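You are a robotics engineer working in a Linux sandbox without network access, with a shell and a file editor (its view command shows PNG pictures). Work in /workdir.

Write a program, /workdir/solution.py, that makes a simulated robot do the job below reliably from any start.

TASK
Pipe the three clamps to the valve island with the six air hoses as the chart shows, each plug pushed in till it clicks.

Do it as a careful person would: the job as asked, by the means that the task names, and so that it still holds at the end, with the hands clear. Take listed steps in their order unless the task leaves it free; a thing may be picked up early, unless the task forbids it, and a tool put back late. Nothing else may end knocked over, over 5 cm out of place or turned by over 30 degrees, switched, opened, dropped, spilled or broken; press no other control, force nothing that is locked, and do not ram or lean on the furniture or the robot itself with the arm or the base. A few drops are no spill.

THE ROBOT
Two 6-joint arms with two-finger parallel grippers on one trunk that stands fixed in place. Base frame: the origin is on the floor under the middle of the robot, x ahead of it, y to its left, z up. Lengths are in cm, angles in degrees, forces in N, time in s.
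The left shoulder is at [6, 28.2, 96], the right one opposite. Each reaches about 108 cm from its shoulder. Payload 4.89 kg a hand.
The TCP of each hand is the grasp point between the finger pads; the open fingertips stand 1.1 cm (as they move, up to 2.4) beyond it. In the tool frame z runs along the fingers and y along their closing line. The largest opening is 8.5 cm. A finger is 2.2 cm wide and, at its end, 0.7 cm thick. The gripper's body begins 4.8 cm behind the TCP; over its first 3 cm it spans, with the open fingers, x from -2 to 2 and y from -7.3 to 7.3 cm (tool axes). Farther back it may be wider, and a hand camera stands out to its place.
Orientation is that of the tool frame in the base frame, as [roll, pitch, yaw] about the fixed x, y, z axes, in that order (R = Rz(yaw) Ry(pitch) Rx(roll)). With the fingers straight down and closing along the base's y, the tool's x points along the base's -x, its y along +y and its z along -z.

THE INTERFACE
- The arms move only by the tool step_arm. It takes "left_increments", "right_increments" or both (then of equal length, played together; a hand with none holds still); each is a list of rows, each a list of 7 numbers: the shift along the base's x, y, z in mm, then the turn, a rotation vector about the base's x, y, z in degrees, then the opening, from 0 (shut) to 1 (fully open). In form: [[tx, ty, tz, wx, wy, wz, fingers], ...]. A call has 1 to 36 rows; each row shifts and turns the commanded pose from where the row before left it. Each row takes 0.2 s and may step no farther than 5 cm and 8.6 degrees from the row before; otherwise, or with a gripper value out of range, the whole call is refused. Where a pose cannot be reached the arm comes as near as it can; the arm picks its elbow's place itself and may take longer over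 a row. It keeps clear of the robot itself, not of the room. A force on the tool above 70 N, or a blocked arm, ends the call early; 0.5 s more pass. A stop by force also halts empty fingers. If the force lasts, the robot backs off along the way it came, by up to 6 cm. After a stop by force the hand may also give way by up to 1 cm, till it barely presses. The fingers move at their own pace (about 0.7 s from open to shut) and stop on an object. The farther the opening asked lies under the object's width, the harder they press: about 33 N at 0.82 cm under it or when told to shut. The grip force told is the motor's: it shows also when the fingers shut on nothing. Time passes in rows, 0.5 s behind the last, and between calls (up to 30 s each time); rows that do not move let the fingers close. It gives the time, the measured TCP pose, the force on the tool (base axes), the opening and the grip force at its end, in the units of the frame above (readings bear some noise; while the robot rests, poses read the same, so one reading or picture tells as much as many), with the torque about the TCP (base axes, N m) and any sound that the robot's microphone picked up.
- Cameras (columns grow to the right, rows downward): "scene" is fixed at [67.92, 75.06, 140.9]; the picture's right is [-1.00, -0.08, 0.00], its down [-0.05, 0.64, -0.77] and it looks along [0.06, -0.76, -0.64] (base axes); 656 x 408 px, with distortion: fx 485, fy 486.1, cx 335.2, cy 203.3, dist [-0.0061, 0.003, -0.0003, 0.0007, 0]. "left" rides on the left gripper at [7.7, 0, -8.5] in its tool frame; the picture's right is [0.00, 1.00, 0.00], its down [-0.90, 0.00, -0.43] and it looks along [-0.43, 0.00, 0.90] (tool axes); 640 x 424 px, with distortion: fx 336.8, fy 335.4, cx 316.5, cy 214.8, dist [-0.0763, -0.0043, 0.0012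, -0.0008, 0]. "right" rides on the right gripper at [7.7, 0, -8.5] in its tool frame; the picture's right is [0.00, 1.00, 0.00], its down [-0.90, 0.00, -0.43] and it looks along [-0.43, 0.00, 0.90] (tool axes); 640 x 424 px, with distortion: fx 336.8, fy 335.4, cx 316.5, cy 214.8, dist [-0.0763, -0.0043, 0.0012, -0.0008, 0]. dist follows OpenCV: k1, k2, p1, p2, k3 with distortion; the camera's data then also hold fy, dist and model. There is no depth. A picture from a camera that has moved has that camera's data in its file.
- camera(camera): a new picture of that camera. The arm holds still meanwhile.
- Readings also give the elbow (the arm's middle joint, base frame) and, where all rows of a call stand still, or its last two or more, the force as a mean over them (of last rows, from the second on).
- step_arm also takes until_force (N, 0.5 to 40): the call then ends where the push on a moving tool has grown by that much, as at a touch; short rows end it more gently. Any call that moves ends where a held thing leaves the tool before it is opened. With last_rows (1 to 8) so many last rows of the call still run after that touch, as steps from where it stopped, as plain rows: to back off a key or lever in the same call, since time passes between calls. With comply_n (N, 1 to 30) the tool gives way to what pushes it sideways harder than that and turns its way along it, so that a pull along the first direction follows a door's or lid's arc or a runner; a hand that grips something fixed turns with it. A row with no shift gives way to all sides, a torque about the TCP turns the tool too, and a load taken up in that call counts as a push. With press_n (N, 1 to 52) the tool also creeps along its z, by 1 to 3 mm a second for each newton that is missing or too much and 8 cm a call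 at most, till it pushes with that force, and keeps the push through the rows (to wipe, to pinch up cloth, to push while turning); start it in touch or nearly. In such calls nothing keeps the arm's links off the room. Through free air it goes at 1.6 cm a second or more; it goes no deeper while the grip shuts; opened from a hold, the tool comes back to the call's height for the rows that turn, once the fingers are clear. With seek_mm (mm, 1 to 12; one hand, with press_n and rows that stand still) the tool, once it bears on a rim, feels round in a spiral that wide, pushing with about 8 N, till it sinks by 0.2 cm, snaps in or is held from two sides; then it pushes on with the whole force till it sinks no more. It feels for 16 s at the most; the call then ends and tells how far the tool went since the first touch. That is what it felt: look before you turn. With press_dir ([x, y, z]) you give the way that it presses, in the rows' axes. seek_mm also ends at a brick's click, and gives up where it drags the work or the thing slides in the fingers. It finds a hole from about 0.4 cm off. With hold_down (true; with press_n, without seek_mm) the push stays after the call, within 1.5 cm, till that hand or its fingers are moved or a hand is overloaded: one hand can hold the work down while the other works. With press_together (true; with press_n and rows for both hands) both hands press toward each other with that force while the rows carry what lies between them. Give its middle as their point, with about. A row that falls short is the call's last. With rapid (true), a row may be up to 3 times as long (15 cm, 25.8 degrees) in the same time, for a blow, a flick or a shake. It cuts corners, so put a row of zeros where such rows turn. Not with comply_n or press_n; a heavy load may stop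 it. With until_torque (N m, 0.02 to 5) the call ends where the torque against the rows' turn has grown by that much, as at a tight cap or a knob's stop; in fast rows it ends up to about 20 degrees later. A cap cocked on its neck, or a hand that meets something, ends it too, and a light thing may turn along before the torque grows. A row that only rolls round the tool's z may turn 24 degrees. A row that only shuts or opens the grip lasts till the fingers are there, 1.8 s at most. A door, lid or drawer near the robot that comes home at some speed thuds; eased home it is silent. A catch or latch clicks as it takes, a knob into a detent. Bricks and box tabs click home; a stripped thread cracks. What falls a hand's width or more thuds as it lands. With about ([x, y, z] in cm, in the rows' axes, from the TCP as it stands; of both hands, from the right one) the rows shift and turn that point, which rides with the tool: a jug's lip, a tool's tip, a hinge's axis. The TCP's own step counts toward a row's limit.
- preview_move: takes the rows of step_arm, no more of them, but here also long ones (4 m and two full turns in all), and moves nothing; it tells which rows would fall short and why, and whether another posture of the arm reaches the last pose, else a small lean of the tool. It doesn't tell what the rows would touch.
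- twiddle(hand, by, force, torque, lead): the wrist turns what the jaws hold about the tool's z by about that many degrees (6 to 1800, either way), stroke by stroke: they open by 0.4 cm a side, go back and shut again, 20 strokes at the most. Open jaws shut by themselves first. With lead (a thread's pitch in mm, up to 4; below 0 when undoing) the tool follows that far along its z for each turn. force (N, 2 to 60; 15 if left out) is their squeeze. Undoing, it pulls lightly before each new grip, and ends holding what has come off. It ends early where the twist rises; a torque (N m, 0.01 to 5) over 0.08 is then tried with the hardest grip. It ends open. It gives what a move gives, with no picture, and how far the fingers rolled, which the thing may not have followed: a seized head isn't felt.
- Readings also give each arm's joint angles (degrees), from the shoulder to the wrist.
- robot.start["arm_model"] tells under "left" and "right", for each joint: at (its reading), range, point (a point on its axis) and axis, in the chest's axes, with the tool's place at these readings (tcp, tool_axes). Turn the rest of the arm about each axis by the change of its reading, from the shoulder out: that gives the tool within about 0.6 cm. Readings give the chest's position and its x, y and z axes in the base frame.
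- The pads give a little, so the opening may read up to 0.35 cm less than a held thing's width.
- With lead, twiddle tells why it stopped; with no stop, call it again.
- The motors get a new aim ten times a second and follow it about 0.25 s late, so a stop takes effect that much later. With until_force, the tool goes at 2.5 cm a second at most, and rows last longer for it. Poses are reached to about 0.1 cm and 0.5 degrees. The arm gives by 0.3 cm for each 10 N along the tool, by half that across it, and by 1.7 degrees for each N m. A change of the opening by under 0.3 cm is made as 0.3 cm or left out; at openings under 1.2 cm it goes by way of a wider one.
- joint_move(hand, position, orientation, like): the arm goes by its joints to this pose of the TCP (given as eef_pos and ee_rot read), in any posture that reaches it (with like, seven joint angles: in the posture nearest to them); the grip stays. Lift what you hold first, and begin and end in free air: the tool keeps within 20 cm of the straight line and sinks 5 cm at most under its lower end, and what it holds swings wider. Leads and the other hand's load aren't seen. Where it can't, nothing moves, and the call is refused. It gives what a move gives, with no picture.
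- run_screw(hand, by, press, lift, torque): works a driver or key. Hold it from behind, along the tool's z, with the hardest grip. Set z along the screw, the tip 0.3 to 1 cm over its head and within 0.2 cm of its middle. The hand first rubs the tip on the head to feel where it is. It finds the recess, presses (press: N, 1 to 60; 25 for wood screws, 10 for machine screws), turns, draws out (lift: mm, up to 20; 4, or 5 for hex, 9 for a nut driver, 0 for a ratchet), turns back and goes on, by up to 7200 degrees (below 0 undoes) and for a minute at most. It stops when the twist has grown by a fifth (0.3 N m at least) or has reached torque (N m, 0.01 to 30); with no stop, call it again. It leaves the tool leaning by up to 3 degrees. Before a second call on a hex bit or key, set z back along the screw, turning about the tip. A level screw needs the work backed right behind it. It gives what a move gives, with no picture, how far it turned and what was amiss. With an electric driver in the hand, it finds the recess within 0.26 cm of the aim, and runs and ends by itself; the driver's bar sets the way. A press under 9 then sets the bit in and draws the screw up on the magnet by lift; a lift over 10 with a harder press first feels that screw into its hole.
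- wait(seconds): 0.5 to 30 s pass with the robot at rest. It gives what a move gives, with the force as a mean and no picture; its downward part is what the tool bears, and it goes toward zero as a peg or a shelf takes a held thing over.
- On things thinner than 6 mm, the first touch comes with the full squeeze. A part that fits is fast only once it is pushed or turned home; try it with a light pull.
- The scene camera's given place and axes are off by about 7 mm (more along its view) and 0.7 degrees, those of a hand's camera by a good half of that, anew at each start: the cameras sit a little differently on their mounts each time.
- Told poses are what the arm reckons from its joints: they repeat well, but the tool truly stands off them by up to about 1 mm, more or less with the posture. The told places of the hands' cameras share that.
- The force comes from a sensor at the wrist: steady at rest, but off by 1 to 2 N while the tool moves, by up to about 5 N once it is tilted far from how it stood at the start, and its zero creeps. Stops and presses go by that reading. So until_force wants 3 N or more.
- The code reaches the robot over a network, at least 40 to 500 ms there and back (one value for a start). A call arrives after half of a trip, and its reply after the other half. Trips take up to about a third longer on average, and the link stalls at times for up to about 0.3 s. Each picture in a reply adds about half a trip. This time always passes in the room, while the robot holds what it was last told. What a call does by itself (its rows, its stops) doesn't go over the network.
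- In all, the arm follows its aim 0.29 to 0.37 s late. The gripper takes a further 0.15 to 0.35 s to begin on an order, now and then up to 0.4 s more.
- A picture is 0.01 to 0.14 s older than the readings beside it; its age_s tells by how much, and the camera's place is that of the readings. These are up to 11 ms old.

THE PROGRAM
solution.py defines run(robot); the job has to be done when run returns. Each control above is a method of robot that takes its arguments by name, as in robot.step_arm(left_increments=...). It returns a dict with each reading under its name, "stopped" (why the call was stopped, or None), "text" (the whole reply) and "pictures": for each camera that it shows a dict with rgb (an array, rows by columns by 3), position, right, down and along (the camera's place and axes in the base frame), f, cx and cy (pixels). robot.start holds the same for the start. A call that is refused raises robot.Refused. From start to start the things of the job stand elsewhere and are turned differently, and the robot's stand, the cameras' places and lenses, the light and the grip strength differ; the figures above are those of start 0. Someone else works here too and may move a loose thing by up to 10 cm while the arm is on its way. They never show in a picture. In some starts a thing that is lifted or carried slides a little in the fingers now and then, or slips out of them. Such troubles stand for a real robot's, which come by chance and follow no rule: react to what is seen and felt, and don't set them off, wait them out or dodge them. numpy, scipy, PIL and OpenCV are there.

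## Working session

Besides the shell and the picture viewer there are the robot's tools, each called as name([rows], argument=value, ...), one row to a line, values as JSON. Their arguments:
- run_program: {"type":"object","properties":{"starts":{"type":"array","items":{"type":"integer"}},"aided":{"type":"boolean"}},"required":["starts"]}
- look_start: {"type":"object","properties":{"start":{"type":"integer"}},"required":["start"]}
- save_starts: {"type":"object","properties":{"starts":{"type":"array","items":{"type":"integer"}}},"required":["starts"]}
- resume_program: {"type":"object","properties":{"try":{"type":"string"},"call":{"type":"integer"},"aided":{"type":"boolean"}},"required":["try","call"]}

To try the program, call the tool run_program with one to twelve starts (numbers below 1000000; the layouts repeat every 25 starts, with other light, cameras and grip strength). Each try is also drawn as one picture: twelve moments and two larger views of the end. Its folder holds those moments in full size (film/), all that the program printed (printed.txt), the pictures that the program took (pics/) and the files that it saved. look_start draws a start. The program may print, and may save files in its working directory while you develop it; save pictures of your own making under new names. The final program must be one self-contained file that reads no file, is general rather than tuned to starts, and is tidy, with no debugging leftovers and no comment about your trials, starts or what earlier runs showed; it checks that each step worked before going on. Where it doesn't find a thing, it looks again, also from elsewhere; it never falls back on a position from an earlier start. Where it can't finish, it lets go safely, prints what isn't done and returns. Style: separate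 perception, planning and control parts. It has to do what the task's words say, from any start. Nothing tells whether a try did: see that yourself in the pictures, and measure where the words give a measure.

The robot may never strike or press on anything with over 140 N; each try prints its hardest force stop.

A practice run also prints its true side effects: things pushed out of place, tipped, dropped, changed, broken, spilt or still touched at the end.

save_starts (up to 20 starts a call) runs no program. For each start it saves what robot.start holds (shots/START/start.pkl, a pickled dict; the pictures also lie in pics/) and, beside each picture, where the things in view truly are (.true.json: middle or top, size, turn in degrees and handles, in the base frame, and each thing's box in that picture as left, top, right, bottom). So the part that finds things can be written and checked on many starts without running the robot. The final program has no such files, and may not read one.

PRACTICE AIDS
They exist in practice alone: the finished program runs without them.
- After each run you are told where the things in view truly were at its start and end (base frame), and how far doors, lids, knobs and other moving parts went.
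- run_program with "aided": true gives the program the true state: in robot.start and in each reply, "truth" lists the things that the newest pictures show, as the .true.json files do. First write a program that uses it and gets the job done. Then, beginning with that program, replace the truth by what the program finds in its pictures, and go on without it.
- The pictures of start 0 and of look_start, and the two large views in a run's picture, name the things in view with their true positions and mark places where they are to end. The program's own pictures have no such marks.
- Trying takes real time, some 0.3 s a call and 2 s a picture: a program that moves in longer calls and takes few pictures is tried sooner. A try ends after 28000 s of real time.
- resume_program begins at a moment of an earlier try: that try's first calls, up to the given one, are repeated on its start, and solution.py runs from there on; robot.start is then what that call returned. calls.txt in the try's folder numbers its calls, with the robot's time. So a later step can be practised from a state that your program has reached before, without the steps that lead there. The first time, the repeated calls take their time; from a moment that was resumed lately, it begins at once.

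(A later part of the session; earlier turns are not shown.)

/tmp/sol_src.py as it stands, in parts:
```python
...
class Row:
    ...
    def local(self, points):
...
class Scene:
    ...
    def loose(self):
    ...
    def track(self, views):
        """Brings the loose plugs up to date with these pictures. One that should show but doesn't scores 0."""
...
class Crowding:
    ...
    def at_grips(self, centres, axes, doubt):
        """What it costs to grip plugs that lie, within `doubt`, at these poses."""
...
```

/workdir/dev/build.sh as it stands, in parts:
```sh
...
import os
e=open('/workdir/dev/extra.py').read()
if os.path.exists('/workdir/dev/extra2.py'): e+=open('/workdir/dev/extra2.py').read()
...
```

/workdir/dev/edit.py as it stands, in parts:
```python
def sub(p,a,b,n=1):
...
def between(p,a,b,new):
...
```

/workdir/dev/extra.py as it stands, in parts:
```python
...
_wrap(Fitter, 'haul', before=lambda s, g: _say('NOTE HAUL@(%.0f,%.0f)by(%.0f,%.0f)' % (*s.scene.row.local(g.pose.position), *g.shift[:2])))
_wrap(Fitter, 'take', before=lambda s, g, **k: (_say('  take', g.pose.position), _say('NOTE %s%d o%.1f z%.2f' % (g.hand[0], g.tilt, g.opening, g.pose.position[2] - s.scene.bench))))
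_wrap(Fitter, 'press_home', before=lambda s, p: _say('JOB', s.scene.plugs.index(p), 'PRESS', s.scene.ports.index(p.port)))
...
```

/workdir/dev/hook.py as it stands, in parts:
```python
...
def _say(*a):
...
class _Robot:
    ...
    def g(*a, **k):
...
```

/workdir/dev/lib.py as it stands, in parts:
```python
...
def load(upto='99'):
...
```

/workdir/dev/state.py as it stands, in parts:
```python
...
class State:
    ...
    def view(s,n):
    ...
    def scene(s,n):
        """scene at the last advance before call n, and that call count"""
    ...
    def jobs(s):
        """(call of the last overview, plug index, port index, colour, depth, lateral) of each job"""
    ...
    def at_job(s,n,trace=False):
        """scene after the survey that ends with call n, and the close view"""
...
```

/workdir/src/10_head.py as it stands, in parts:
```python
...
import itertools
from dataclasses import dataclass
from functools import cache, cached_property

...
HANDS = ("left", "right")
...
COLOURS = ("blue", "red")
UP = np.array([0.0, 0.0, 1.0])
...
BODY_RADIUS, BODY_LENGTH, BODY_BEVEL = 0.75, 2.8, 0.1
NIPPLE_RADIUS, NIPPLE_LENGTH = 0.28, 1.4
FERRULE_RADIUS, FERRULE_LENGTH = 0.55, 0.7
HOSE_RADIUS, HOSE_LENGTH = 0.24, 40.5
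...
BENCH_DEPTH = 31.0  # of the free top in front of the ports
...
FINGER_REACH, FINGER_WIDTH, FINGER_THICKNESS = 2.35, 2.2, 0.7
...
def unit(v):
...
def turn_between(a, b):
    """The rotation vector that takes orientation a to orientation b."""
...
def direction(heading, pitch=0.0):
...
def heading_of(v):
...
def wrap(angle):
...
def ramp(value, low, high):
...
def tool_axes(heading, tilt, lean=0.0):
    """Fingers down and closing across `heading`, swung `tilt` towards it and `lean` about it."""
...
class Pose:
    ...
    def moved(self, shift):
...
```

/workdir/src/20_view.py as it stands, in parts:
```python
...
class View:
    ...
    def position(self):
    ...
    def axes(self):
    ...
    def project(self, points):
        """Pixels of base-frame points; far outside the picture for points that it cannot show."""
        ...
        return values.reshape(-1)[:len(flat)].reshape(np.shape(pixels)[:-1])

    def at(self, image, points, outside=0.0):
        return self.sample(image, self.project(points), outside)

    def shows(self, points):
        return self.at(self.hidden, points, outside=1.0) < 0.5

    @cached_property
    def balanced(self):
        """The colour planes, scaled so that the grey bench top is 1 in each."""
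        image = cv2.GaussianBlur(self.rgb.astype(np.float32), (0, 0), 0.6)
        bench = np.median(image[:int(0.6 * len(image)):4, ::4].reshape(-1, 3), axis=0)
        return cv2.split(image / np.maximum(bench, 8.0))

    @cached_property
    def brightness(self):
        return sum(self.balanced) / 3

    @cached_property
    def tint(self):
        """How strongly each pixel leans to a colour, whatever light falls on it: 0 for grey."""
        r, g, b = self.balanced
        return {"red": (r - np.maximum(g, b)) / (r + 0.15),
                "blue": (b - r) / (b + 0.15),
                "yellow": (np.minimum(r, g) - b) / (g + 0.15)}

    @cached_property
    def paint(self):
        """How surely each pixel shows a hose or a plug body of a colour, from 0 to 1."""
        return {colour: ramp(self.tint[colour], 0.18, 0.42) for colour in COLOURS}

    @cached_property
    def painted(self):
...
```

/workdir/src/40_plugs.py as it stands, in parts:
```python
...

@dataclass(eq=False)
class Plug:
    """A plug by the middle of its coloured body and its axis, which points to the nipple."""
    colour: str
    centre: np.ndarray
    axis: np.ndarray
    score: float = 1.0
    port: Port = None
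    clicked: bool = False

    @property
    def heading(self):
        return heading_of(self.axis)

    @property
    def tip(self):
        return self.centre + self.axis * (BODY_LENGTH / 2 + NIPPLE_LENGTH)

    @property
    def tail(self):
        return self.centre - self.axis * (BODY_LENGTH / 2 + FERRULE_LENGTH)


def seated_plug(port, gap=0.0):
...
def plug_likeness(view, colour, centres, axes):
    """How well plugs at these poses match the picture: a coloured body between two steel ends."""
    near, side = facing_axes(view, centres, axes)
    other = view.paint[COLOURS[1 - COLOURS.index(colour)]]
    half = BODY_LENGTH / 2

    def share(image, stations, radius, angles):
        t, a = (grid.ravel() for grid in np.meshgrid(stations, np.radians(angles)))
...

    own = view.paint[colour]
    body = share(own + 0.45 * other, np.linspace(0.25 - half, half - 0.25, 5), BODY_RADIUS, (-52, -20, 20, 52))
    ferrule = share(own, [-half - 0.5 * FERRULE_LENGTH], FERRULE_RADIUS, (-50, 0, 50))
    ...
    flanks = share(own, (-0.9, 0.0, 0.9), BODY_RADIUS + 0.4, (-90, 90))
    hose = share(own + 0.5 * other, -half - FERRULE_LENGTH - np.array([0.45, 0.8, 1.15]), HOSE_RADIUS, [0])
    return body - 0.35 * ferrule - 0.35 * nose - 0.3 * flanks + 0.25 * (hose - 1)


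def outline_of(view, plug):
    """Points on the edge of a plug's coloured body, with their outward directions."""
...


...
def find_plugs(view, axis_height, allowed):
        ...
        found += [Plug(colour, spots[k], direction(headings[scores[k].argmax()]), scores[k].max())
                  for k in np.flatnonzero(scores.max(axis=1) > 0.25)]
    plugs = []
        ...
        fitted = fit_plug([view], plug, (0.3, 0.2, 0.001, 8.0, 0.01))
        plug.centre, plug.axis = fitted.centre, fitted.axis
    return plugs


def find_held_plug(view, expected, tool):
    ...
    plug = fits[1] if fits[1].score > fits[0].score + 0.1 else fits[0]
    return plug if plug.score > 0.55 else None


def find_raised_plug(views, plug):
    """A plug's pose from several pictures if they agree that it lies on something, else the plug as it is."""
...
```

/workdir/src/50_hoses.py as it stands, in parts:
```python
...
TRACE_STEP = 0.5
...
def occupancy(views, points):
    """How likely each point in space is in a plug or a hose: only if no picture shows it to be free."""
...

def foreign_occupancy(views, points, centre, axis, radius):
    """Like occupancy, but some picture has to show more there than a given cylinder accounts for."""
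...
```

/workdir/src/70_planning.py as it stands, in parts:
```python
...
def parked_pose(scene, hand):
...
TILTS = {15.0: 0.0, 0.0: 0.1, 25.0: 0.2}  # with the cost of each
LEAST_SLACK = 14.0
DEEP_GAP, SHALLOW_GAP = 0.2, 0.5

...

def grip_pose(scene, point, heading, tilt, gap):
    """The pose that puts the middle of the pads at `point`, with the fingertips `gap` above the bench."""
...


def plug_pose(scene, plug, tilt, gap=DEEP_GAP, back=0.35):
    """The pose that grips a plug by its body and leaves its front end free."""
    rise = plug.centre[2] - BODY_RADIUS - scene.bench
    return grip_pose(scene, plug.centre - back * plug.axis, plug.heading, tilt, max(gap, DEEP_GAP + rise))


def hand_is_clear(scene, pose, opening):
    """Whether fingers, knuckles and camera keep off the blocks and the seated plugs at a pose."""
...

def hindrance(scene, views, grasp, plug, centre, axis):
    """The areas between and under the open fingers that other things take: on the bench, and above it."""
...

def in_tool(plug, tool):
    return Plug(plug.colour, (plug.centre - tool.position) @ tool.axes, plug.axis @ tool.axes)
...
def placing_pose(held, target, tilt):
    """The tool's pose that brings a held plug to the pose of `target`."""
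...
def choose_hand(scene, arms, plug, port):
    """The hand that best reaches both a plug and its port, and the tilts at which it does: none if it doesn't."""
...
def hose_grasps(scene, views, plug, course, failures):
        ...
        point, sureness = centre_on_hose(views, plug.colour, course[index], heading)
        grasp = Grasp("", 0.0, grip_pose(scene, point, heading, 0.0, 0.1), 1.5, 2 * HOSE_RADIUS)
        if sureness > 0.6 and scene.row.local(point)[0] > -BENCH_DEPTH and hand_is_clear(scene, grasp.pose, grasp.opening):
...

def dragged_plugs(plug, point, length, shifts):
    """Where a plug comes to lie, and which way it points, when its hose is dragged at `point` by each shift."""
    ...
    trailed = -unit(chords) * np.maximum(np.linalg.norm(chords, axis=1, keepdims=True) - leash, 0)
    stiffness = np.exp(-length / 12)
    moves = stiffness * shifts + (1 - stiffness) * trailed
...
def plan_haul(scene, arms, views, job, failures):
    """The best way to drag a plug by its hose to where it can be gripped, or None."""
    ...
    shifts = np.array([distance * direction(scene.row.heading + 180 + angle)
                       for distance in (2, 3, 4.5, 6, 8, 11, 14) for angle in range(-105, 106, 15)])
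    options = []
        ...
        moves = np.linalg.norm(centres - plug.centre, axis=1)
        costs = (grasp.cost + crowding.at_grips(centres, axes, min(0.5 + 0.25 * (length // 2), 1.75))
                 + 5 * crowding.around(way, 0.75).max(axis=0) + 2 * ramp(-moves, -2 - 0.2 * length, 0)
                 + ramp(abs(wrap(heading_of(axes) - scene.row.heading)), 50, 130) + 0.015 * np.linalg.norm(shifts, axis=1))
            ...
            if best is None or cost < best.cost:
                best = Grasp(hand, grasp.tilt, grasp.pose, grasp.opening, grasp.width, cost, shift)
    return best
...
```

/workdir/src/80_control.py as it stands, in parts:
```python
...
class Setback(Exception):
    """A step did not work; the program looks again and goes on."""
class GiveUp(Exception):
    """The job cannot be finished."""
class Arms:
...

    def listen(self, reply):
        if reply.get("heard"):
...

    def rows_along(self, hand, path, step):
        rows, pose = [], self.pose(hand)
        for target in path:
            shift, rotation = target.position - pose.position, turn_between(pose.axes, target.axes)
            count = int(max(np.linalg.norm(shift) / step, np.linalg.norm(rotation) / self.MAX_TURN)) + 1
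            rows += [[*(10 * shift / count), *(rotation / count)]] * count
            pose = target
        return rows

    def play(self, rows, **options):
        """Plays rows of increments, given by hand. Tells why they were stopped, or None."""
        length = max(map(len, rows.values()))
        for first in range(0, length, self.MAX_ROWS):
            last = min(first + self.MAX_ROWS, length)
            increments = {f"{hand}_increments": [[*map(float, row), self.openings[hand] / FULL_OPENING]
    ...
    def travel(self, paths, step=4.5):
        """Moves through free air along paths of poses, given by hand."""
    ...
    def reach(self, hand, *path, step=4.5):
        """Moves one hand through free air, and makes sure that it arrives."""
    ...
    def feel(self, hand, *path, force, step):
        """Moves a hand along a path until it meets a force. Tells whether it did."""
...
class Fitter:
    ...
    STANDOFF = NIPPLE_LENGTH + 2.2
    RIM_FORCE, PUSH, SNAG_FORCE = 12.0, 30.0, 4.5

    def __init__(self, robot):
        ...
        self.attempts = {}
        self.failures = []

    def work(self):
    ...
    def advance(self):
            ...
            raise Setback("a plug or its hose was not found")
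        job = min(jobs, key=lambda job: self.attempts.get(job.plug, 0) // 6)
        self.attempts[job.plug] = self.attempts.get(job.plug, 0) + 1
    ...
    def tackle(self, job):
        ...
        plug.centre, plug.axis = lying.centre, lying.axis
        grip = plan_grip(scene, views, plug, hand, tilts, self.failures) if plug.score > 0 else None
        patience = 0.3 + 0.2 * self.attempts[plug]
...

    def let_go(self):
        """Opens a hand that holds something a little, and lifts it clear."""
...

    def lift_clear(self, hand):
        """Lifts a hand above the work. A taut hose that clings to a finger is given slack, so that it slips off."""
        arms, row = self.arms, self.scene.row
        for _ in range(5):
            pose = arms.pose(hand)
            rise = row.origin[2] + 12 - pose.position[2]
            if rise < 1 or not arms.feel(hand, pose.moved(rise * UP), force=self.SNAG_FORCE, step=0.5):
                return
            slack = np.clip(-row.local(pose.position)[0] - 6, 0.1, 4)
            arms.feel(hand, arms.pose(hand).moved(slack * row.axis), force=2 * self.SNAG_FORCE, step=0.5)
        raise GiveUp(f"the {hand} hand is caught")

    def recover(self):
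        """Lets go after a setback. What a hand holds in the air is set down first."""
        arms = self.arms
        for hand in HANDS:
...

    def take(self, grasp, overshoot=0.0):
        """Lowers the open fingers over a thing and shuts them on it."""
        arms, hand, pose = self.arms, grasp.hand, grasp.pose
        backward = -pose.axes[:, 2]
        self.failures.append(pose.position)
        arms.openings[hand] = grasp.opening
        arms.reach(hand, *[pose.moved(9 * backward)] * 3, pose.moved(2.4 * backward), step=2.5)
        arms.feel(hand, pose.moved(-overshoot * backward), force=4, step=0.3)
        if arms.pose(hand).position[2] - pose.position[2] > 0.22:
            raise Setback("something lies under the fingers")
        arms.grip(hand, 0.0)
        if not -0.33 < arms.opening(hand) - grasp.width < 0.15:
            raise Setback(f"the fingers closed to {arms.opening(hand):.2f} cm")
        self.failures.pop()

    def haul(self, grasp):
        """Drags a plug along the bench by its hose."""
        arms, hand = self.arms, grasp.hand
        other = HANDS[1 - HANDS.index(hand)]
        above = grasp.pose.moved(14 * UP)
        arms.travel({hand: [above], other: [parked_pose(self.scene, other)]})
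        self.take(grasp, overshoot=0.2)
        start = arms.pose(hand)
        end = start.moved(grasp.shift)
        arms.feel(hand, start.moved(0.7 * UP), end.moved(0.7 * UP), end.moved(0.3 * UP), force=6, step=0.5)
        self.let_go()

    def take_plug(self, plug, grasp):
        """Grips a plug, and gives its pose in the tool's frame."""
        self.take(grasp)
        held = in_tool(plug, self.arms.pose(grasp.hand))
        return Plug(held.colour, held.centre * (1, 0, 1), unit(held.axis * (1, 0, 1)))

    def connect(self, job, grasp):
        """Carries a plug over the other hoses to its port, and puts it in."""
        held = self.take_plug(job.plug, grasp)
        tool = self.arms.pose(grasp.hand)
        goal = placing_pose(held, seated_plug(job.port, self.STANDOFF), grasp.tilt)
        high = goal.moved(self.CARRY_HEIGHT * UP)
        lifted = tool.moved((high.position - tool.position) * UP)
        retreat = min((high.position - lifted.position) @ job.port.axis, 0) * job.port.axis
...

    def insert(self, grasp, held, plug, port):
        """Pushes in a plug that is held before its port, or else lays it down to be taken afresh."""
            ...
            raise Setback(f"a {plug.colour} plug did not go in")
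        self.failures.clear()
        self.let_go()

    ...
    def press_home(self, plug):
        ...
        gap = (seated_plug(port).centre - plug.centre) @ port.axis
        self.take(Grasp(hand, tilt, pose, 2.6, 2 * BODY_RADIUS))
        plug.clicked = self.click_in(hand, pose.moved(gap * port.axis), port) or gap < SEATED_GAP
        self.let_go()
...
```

View /workdir/v/a.png

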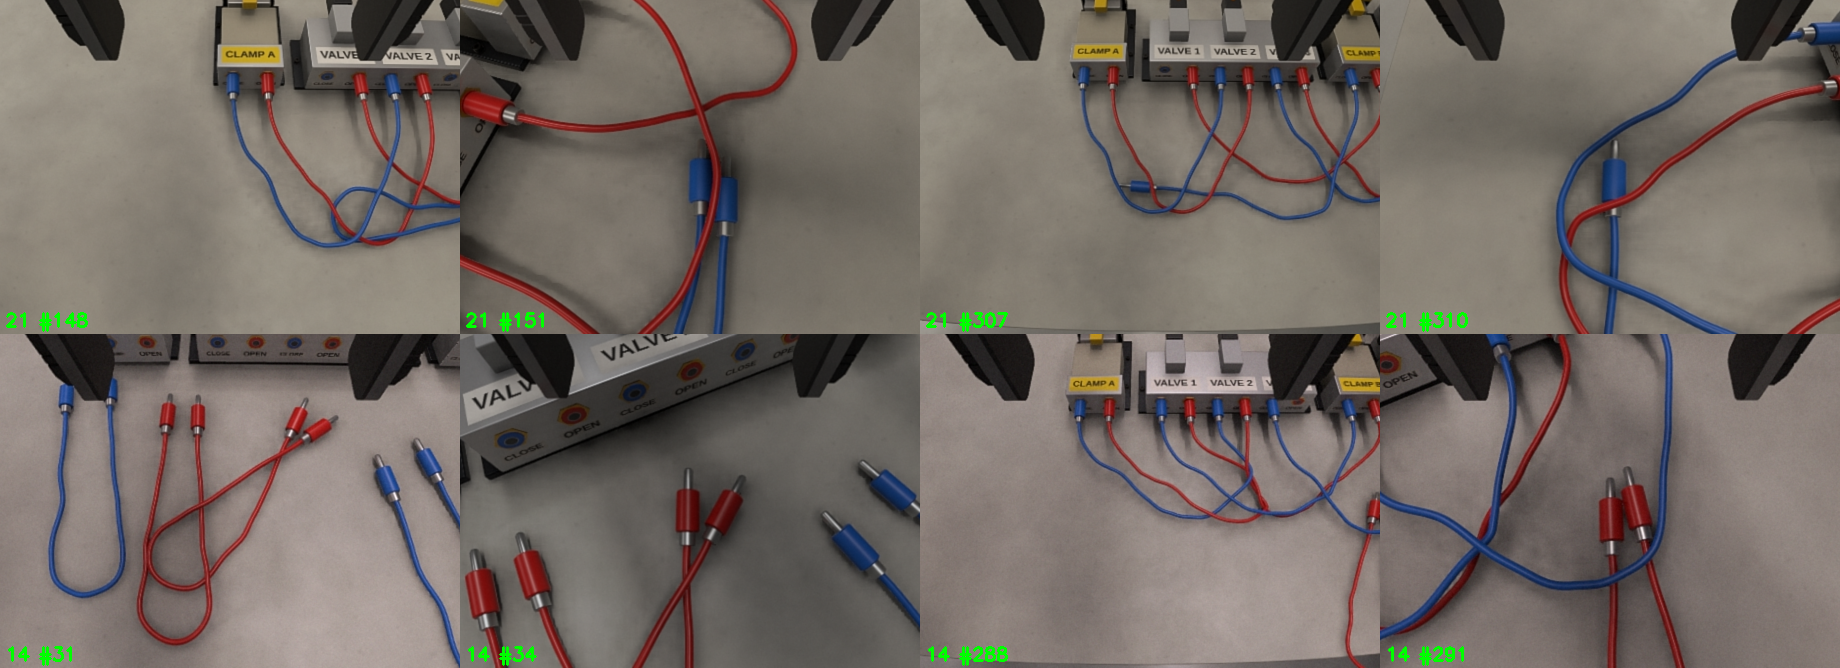

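```bash
cd /workdir/dev && python3 - <<'E'
from edit import *
# ---- view
between('20_view.py','''    @cached_property
    def painted(self):''','''    @cached_property
    def hidden(self):''','''    @cached_property
    def painted(self):
        """Either colour, and the grey seams where the two meet."""
        either = np.maximum(*self.paint.values())
        seams = [cv2.dilate(paint, np.ones((7, 7), np.uint8)) for paint in self.paint.values()]
        return np.maximum(either, np.min([*seams, cv2.morphologyEx(either, cv2.MORPH_CLOSE, np.ones((5, 5), np.uint8))], axis=0))

    @cached_property
    def likely(self):
        """The paint of a colour, and a good part of whatever may lie over it."""
        return {colour: paint + 0.6 * (self.painted - paint) for colour, paint in self.paint.items()}

    @cached_property
    def unsure(self):
        """1 wherever a plug or a hose may be, as far as this picture tells."""
        return np.maximum(cv2.dilate(self.painted, np.ones((3, 3), np.uint8)), self.hidden)

''')
# ---- plugs
sub('40_plugs.py','    other = view.paint[COLOURS[1 - COLOURS.index(colour)]]\n    half =','    half =')
sub('40_plugs.py','    own = view.paint[colour]\n    body = share(own + 0.45 * other,','    own, likely = view.paint[colour], view.likely[colour]\n    body = share(likely,')
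sub('40_plugs.py','hose = share(own + 0.5 * other,','hose = share(likely,')
sub('40_plugs.py','scores.max(axis=1) > 0.25','scores.max(axis=1) > 0.45')
sub('40_plugs.py','def outline_of(','''def find_lead(view, plug):
    """Points along the first stretch of a plug's hose, LEAD_STEP apart, and how well the picture bears them out."""
    kinks, bends = (grid.reshape(-1, 1) for grid in np.meshgrid(np.arange(-8, 8.1, 2), np.arange(-9, 9.1, 0.75)))
    lengths = np.arange(0, 6, LEAD_STEP)
    ways = direction(plug.heading + 180 + kinks + bends * lengths)
    sag = (BODY_RADIUS - HOSE_RADIUS) * ramp(lengths, 0.5, 6)[:, None] * UP
    leads = plug.tail + LEAD_STEP * (np.cumsum(ways, axis=1) - ways) - sag
    shares = np.mean([view.at(view.likely[plug.colour], leads + side * np.cross(UP, ways), outside=0.5)
                      for side in (-0.2, 0, 0.2)], axis=0)
    scores = np.average(shares, axis=1, weights=8 - lengths) - 0.004 * (abs(kinks) + abs(bends))[:, 0]
    return leads[scores.argmax()], scores.max()


def outline_of(''')
sub('40_plugs.py','@dataclass(eq=False)\nclass Plug:','LEAD_STEP = 0.25\n\n\n@dataclass(eq=False)\nclass Plug:')
sub('40_plugs.py','''        plug.centre, plug.axis = fitted.centre, fitted.axis
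    return plugs''','''        plug.centre, plug.axis = fitted.centre, fitted.axis
        if find_lead(view, Plug(plug.colour, plug.centre, -plug.axis))[1] > find_lead(view, plug)[1] + 0.1:
            plug.axis = -plug.axis
    return plugs''')
sub('40_plugs.py','''    return plug if plug.score > 0.55 else None''','''    hose = view.at(view.likely[plug.colour], plug.tail - np.array([0.3, 0.55, 0.8])[:, None] * plug.axis).mean()
    return plug if plug.score > 0.55 and hose > 0.5 else None''')
# ---- clutter
between('50_hoses.py','def foreign_occupancy(',None,'''def draw_beads(image, view, centres, radius, value):
    """Draws a row of balls into a picture."""
    for centre, pixel in zip(centres, view.project(centres)):
        size = radius * view.focal[0] / ((centre - view.position) @ view.axes[:, 2])
        if pixel[0] > -999:
            cv2.circle(image, tuple(int(16 * x) for x in pixel), int(16 * size), value, -1, cv2.LINE_8, 4)


class Clutter:
    """All that is near a thing to be gripped, but not that thing. The first of the pictures shows it best."""

    def __init__(self, views, hose, plug, other_plugs):
        self.view, *self.others = views
        self.image = self.view.painted.copy()
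        draw_beads(self.image, self.view, hose, HOSE_RADIUS + 0.2, 0)
        for other in other_plugs:
            draw_beads(self.image, self.view, np.linspace(other.tail + 0.3 * other.axis, other.centre, 8), FERRULE_RADIUS, 1)
            draw_beads(self.image, self.view, np.linspace(other.centre, other.tip - 0.2 * other.axis, 16), NIPPLE_RADIUS, 1)
        if plug:
            draw_beads(self.image, self.view, plug.centre + np.linspace(-1.1, 1.1, 12)[:, None] * plug.axis, BODY_RADIUS + 0.15, 0)
        self.image = np.maximum(self.image, self.view.hidden)

    def on_bench(self, points):
        return self.view.at(self.image, points, outside=1.0)

    def in_air(self, points):
        return np.minimum(self.on_bench(points), occupancy(self.others, points))


''')
# ---- planning
between('70_planning.py','@dataclass\nclass Grasp:','def grip_pose(','''@dataclass
class Grasp:
    """Where the fingers close, and on how wide a thing.

    Where there is no room to come down, they come down at `entry`, nearly shut, and there spread and slide along.
    What they hold is then dragged along the bench by `shift`.
    """
    hand: str
    tilt: float
    pose: Pose
    opening: float
    width: float
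    cost: float = 0.0
    entry: Pose = None
    entry_opening: float = 0.0
    shift: np.ndarray = None

    @property
    def touchdown(self):
        return (self.entry, self.entry_opening) if self.entry else (self.pose, self.opening)


''')
between('70_planning.py','def hindrance(','def in_tool(','''def hindrance(scene, clutter, pose, opening):
    """The areas between and under the fingers that other things take: at any height, and well above the bench."""
    outer = opening / 2 + FINGER_THICKNESS
    along = np.linspace(-1, 1, 13) * (FINGER_WIDTH / 2 + 0.1)
    across = np.linspace(-1, 1, 41) * (outer + 0.1)
    heights = np.array([0.5, *np.arange(1.4, 4.3, 0.35)])
    section = pose.position + along[:, None, None] * pose.axes[:, 0] + across[:, None] * pose.axes[:, 1]
    drops = (scene.bench + heights[:, None, None] - section[..., 2]) / pose.axes[2, 2]
    points = section + drops[..., None] * pose.axes[:, 2]
    low, high = clutter.on_bench(points[0]), clutter.in_air(points[1:]).max(axis=0)
    cell = (along[1] - along[0]) * (across[1] - across[0]) * np.where(abs(across) < outer - 0.25, 1.0, 0.3)
    return (np.maximum(low, high) * cell).sum(), (high * cell).sum()


def taken_along(clutter, plug, start, end, half_width):
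    """Stations along a plug's axis, and the area that other things take at each within a strip round the axis."""
    stations, across = np.arange(start, end, 0.1), np.arange(-half_width, half_width + 0.05, 0.1)
    points = plug.centre + stations[:, None, None] * plug.axis + across[:, None] * direction(plug.heading + 90)
    return stations, 0.01 * clutter.on_bench(points).sum(axis=1)


def failed_before(failures, pose):
    return 2.0 * sum(np.linalg.norm((pose.position - failure)[:2]) < 1.2 for failure in failures)


def direct_grips(scene, clutter, plug, hand, tilts):
    """Grips that come straight down on a plug's body. A shallow one stays above hoses that lie on the bench."""
    for tilt, (opening, offset), back in itertools.product(tilts, ((2.7, 0), (2.2, 0), (2.7, 0.3), (2.7, -0.3)), (0.35, 0.8)):
        for gap in (DEEP_GAP, SHALLOW_GAP) if tilt == 0 else (DEEP_GAP,):
            pose = plug_pose(scene, plug, tilt, gap, back).moved(offset * direction(plug.heading + 90))
            anywhere, high = hindrance(scene, clutter, pose, opening)
            cost = 3 * anywhere if gap == DEEP_GAP else 0.6 + 0.3 * anywhere + 2 * high
            yield Grasp(hand, tilt, pose, opening, 2 * BODY_RADIUS,
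                        cost + TILTS[tilt] + 0.1 * (2.7 - opening + abs(offset) + back - 0.35))


def sliding_grips(scene, clutter, plug, lead, hand):
    """Grips that come down on a plug's line, before or behind it, and push other hoses aside on their way to it."""
    side = direction(plug.heading + 90)
    entries = [(plug.centre + 2.75 * plug.axis, plug.heading, 1.0), (plug.centre - 2.8 * plug.axis, plug.heading, 1.65)]
    entries += [(plug.centre + ahead * plug.axis + offset * side, plug.heading, 0.0)
                for ahead in (4.3, 5.3, 6.5) for offset in (0, -0.5, 0.5)]
    entries += [(lead[k], heading_of(lead[k - 3] - lead[k + 3]), 1.0) for k in range(6, len(lead) - 3, 3)]
    pose = plug_pose(scene, plug, 0.0, SLIDING_GAP)
    for point, heading, opening in entries:
        entry = grip_pose(scene, point, heading, 0.0, SLIDING_GAP)
        station = (point - plug.centre) @ plug.axis
        uphill = sorted(np.sign(station) * np.array([BODY_LENGTH / 2, abs(station) - FINGER_WIDTH / 2]))
        cost = (0.25 + 0.04 * abs(station) + 0.3 * abs((point - plug.centre) @ side)
                + 4 * hindrance(scene, clutter, entry, opening)[0]
                + 1.2 * taken_along(clutter, plug, *uphill, 0.9)[1].sum()
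                + 0.1 * taken_along(clutter, plug, *sorted((0, station)), 1.9)[1].sum())
        yield Grasp(hand, 0.0, pose, 2.5, 2 * BODY_RADIUS, cost, entry, opening)


def plan_draw_back(scene, clutter, plug, grasp):
    """The shift that brings a gripped plug's nose out from under other hoses; None if there are none."""
    start = min((grasp.touchdown[0].position - plug.centre) @ plug.axis, 0) + FINGER_WIDTH / 2
    if grasp.entry and start == FINGER_WIDTH / 2:
        return None
    end = BODY_LENGTH / 2 + NIPPLE_LENGTH + 0.5
    stations, areas = taken_along(clutter, plug, start, end, 1.0)
    if areas.sum() < 0.1:
        return None
    shifts = np.arange(min(end + 0.5 - stations[np.cumsum(areas) > 0.05][0], 6.0), 0, -1)[:, None] * -direction(plug.heading)
    return next((shift for shift in shifts if hand_is_clear(scene, grasp.pose.moved(shift), grasp.width)), None)


def plan_grip(scene, views, plug, hand, tilts, failures):
    """The least hindered way to take a plug by its body, or None."""
    lead = find_lead(views[0], plug)[0]
    clutter = Clutter(views, lead, plug, [other for other in scene.loose() if other is not plug])
    grasps = [*direct_grips(scene, clutter, plug, hand, tilts),
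              *(sliding_grips(scene, clutter, plug, lead, hand) if 0 in tilts else ())]
    for grasp in grasps:
        grasp.cost += failed_before(failures, grasp.touchdown[0])
    for grasp in sorted(grasps, key=lambda grasp: grasp.cost):
        if all(hand_is_clear(scene, pose, grasp.opening) for pose in (grasp.pose, grasp.touchdown[0])):
            grasp.shift = plan_draw_back(scene, clutter, plug, grasp)
            return grasp
    return None


''')
sub('70_planning.py','DEEP_GAP, SHALLOW_GAP = 0.2, 0.5','SLIDING_GAP, DEEP_GAP, SHALLOW_GAP = 0.15, 0.2, 0.5')
sub('70_planning.py','max(gap, DEEP_GAP + rise))','max(gap, min(gap, DEEP_GAP) + rise))')
between('70_planning.py','        grasp = Grasp("", 0.0, grip_pose(scene, point, heading, 0.0, 0.1)','def dragged_plugs(','''        grasp = Grasp("", 0.0, grip_pose(scene, point, heading, 0.0, 0.1), 1.3, 2 * HOSE_RADIUS)
        shown = [view for view in views if view.shows(point + 1.5 * direction(np.arange(0, 360, 45))).all()]
        if (len(shown) > 1 and sureness > 0.6 and scene.row.local(point)[0] > -BENCH_DEPTH
                and hand_is_clear(scene, grasp.pose, grasp.opening)):
            shown.sort(key=lambda view: np.linalg.norm(view.position - point))
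            stretch = point + np.linspace(-3, 3, 25)[:, None] * direction(heading)
            blocked = hindrance(scene, Clutter(shown, stretch, None, scene.loose()), grasp.pose, grasp.opening)[0]
            grasp.cost = 4 * blocked + 2 * (1 - sureness) + 0.012 * index + failed_before(failures, grasp.pose)
            yield grasp, point, index * TRACE_STEP


''')
sub('70_planning.py','np.exp(-length / 12)','np.exp(-length / 7)')
sub('70_planning.py','for distance in (2, 3, 4.5, 6, 8, 11, 14) for angle in range(-105, 106, 15)])','for distance in (5, 7, 9, 12, 15) for angle in range(-105, 106, 15)])')
sub('70_planning.py','2 * ramp(-moves, -2 - 0.2 * length, 0)','3 * ramp(-moves, -6, 0)')
sub('70_planning.py','(grasp.cost + crowding.at_grips(','(grasp.cost + 0.6 * crowding.at_grips(')
sub('70_planning.py','best = Grasp(hand, grasp.tilt, grasp.pose, grasp.opening, grasp.width, cost, shift)','best = replace(grasp, hand=hand, cost=cost, shift=shift)')
sub('10_head.py','import dataclass\n','import dataclass, replace\n')

# ---- control
between('80_control.py','    def rows_along(','    def play(','''    def rows_along(self, hand, path, step):
        """The rows that take a hand through these poses. It never turns past the back, where the wrist ends."""
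        rows, pose = [], self.pose(hand)
        for goal in path:
            headings = [wrap(heading_of(end.axes[:, 1]) - 90) for end in (pose, goal)]
            halfway = Pose((pose.position + goal.position) / 2, tool_axes(np.mean(headings), 0))
            for target in (halfway, goal) if np.ptp(headings) > 160 else (goal,):
                shift, rotation = target.position - pose.position, turn_between(pose.axes, target.axes)
                count = int(max(np.linalg.norm(shift) / step, np.linalg.norm(rotation) / self.MAX_TURN)) + 1
                rows += [[*(10 * shift / count), *(rotation / count)]] * count
                pose = target
        return rows

''')
sub('80_control.py','''    def listen(self, reply):''','''    def force(self, hand):
        return np.array(self.readings[f"{hand}_force"], float)

    def listen(self, reply):''')
between('80_control.py','    def lift_clear(','    def recover(','''    def lift_clear(self, hand):
        """Lifts a hand above the work. A taut hose that clings to a finger is given slack, so that it slips off."""
        arms = self.arms
        for _ in range(6):
            pose = arms.pose(hand)
            rise = self.scene.row.origin[2] + 12 - pose.position[2]
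            if rise < 1 or not arms.feel(hand, pose.moved(rise * UP), force=self.SNAG_FORCE, step=0.5):
                return
            pose, slack = arms.pose(hand), unit(arms.force(hand) * (1, 1, 0) + 0.01 * self.scene.row.axis)
            ends = [pose.moved(distance * slack) for distance in (4, 2, 1)]
            arms.feel(hand, next((end for end in ends if hand_is_clear(self.scene, end, arms.opening(hand))), pose),
                      force=2 * self.SNAG_FORCE, step=0.5)
        raise GiveUp(f"the {hand} hand is caught")

''')
between('80_control.py','    def take(self','    def insert(','''    def take(self, grasp, overshoot=0.0):
        """Brings the open fingers round a thing and shuts them. Tells whether they hold something of its width."""
        arms, hand = self.arms, grasp.hand
        pose, arms.openings[hand] = grasp.touchdown
        backward = -pose.axes[:, 2]
        arms.reach(hand, *[pose.moved(9 * backward)] * 3, pose.moved(2.4 * backward), step=2.5)
        arms.feel(hand, pose.moved(-overshoot * backward), force=4, step=0.3)
        if arms.pose(hand).position[2] - pose.position[2] > 0.22:
            raise Setback("something lies under the fingers")
        if grasp.entry:
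            arms.grip(hand, grasp.opening)
            arms.feel(hand, grasp.pose, force=self.DRAG_FORCE, step=0.3)
        arms.grip(hand, 0.0)
        return -0.33 < arms.opening(hand) - grasp.width < 0.15

    def drag(self, hand, shift):
        """Drags what a hand holds along the bench, as far as it goes lightly."""
        start = self.arms.pose(hand)
        end = start.moved(shift)
        self.arms.feel(hand, start.moved(0.4 * UP), end.moved(0.4 * UP), force=self.DRAG_FORCE, step=0.5)

    def haul(self, grasp):
        """Drags a plug into the open by its hose."""
        arms, hand = self.arms, grasp.hand
        other = HANDS[1 - HANDS.index(hand)]
        arms.travel({hand: [grasp.pose.moved(14 * UP)], other: [parked_pose(self.scene, other)]})
        if not self.take(grasp, overshoot=0.2):
            raise Setback(f"the fingers missed a hose and closed to {arms.opening(hand):.2f} cm")
        self.drag(hand, grasp.shift)
        self.let_go()

    def connect(self, job, grasp):
        """Takes a plug, carries it over the other hoses to its port, and puts it in."""
        arms, hand = self.arms, grasp.hand
        gripped = self.take(grasp)
        held = in_tool(job.plug, arms.pose(hand))
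        held = Plug(held.colour, held.centre * (1, 0, 1), unit(held.axis * (1, 0, 1)))
        if grasp.shift is not None:
            self.drag(hand, grasp.shift)
        if not gripped:
            raise Setback(f"the fingers missed a {held.colour} plug and closed to {arms.opening(hand):.2f} cm")
        tool = arms.pose(hand)
        goal = placing_pose(held, seated_plug(job.port, self.STANDOFF), grasp.tilt)
        high = goal.moved(self.CARRY_HEIGHT * UP)
        lifted = tool.moved((high.position - tool.position) * UP)
        retreat = min((high.position - lifted.position) @ job.port.axis, 0) * job.port.axis
        arms.reach(hand, lifted, lifted.moved(retreat), high, goal, step=2.0)
        self.insert(grasp, held, job.plug, job.port)

''')
sub('80_control.py','        self.failures.clear()\n','')
sub('80_control.py','RIM_FORCE, PUSH, SNAG_FORCE = 12.0, 30.0, 4.5','RIM_FORCE, PUSH, SNAG_FORCE, DRAG_FORCE = 12.0, 30.0, 4.5, 6.0')
sub('80_control.py','''        self.take(Grasp(hand, tilt, pose, 2.6, 2 * BODY_RADIUS))
''','''        if not self.take(Grasp(hand, tilt, pose, 2.6, 2 * BODY_RADIUS)):
            raise Setback(f"the fingers missed a {plug.colour} plug in its port")
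''')
between('80_control.py','        grip = plan_grip(scene, views','    def let_go(','''        failures = self.touchdowns.setdefault(plug, [])
        grip = plan_grip(scene, views, plug, hand, tilts, failures) if plug.score > 0 else None
        patience = 1.0 + 0.2 * self.attempts[plug]
        if grip is None or grip.cost > patience:
            haul = plan_haul(scene, kinematics, views, job, failures)
            if haul and (grip is None or 0.5 * haul.cost + patience < grip.cost):
                failures.append(haul.pose.position)
                return self.haul(haul)
        if grip is None:
            raise Setback(f"the fingers cannot get at a {plug.colour} plug")
        failures.append(grip.touchdown[0].position)
        return self.connect(job, grip)

''')
sub('80_control.py','self.failures = []','self.touchdowns = {}')
sub('80_control.py','self.attempts.get(job.plug, 0) // 6','self.attempts.get(job.plug, 0) // 4')
s=open('extra.py').read()
s=s.replace("_say('NOTE %s%d o%.1f z%.2f' % (g.hand[0], g.tilt, g.opening, g.pose.position[2] - s.scene.bench))","_say('NOTE %s%d o%.1f z%.2f' % (g.hand[0], g.tilt, g.opening, g.pose.position[2] - s.scene.bench) + ('' if g.entry is None else ' SLIDE%.1f/%.1f' % (-(g.entry.position - g.pose.position) @ g.pose.axes[:, 0], g.entry_opening)) + ('' if g.shift is None or g.width < 1 else ' BACK%.1f' % np.linalg.norm(g.shift)))")
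open('extra.py','w').write(s)
E
cat > t10.py <<'E'
# draw the planned grips: RUN:n,n ...
from state import *
S=load(); ims=[]
for a in sys.argv[1:]:
    name,ns=a.split(':'); R=State(S,name); J={j[0]:j for j in R.jobs()}
    for n in map(int,ns.split(',')):
        _,i,port,c,d,l=J[n]; sc,close=R.at_job(n); sc.track([close])
        plug=min((p for p in sc.loose() if p.colour[0]==c),key=lambda p:np.linalg.norm((p.centre-sc.row.point(d,l,74.7))))
        views=[close,*sc.views]; ly=S.find_raised_plug(views[:3],plug); plug.centre,plug.axis=ly.centre,ly.axis
        hand,tilts=S.choose_hand(sc,R.kin,plug,sc.ports[port]); g=S.plan_grip(sc,views,plug,hand,tilts,[])
        im=close.rgb[...,::-1].copy(); P=lambda p: np.round(close.project(p)).astype(np.int32)
        cv2.polylines(im,[P(S.find_lead(close,plug)[0])],False,(255,255,255),1); cv2.line(im,P(plug.centre),P(plug.tip),(0,255,255),1)
        if g:
            for (pose,o),col in (((g.pose,g.opening),(0,255,0)),(g.touchdown,(0,255,255))):
                for sg in (-1,1):
                    q=np.array([[x,sg*y,2.35] for x,y in((-1.1,o/2),(1.1,o/2),(1.1,o/2+.7),(-1.1,o/2+.7))])@pose.axes.T+pose.position
                    cv2.polylines(im,[P(q)],True,col,1)
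        u,w=P(plug.centre); im=cv2.copyMakeBorder(im,200,200,200,200,0)[w+200-135:w+200+135,u+200-100:u+200+100][::-1,::-1].copy()
        cv2.putText(im,'%s#%d s%.2f %s'%(name.split('start')[1],n,plug.score,'none' if g is None else 'c%.2f'%g.cost),(2,14),0,0.45,(0,255,0),1)
        if g: cv2.putText(im,'t%d z%.2f b%.1f'%(g.tilt,g.pose.position[2]-sc.bench,0 if g.shift is None else np.linalg.norm(g.shift)),(2,264),0,0.45,(0,255,0),1)
        ims.append(im)
while len(ims)%9: ims.append(ims[0]*0)
cv2.imwrite('/workdir/v/a.png',np.vstack([np.hstack(ims[i:i+9]) for i in range(0,len(ims),9)]))
E
time python3 t10.py 015_start1:116,145,202,255 015_start4:23,35,107,155,245,281,308,368,458 015_start15:26,71,107,293,338 015_start21:149,199,308 015_start22:68,86,98,191 015_start14:32,193,232,289,301 015_start10:62,98,245 015_start24:83,152,224
```

```text
real	0m26.430s
user	0m25.930s
sys	0m0.529s
```

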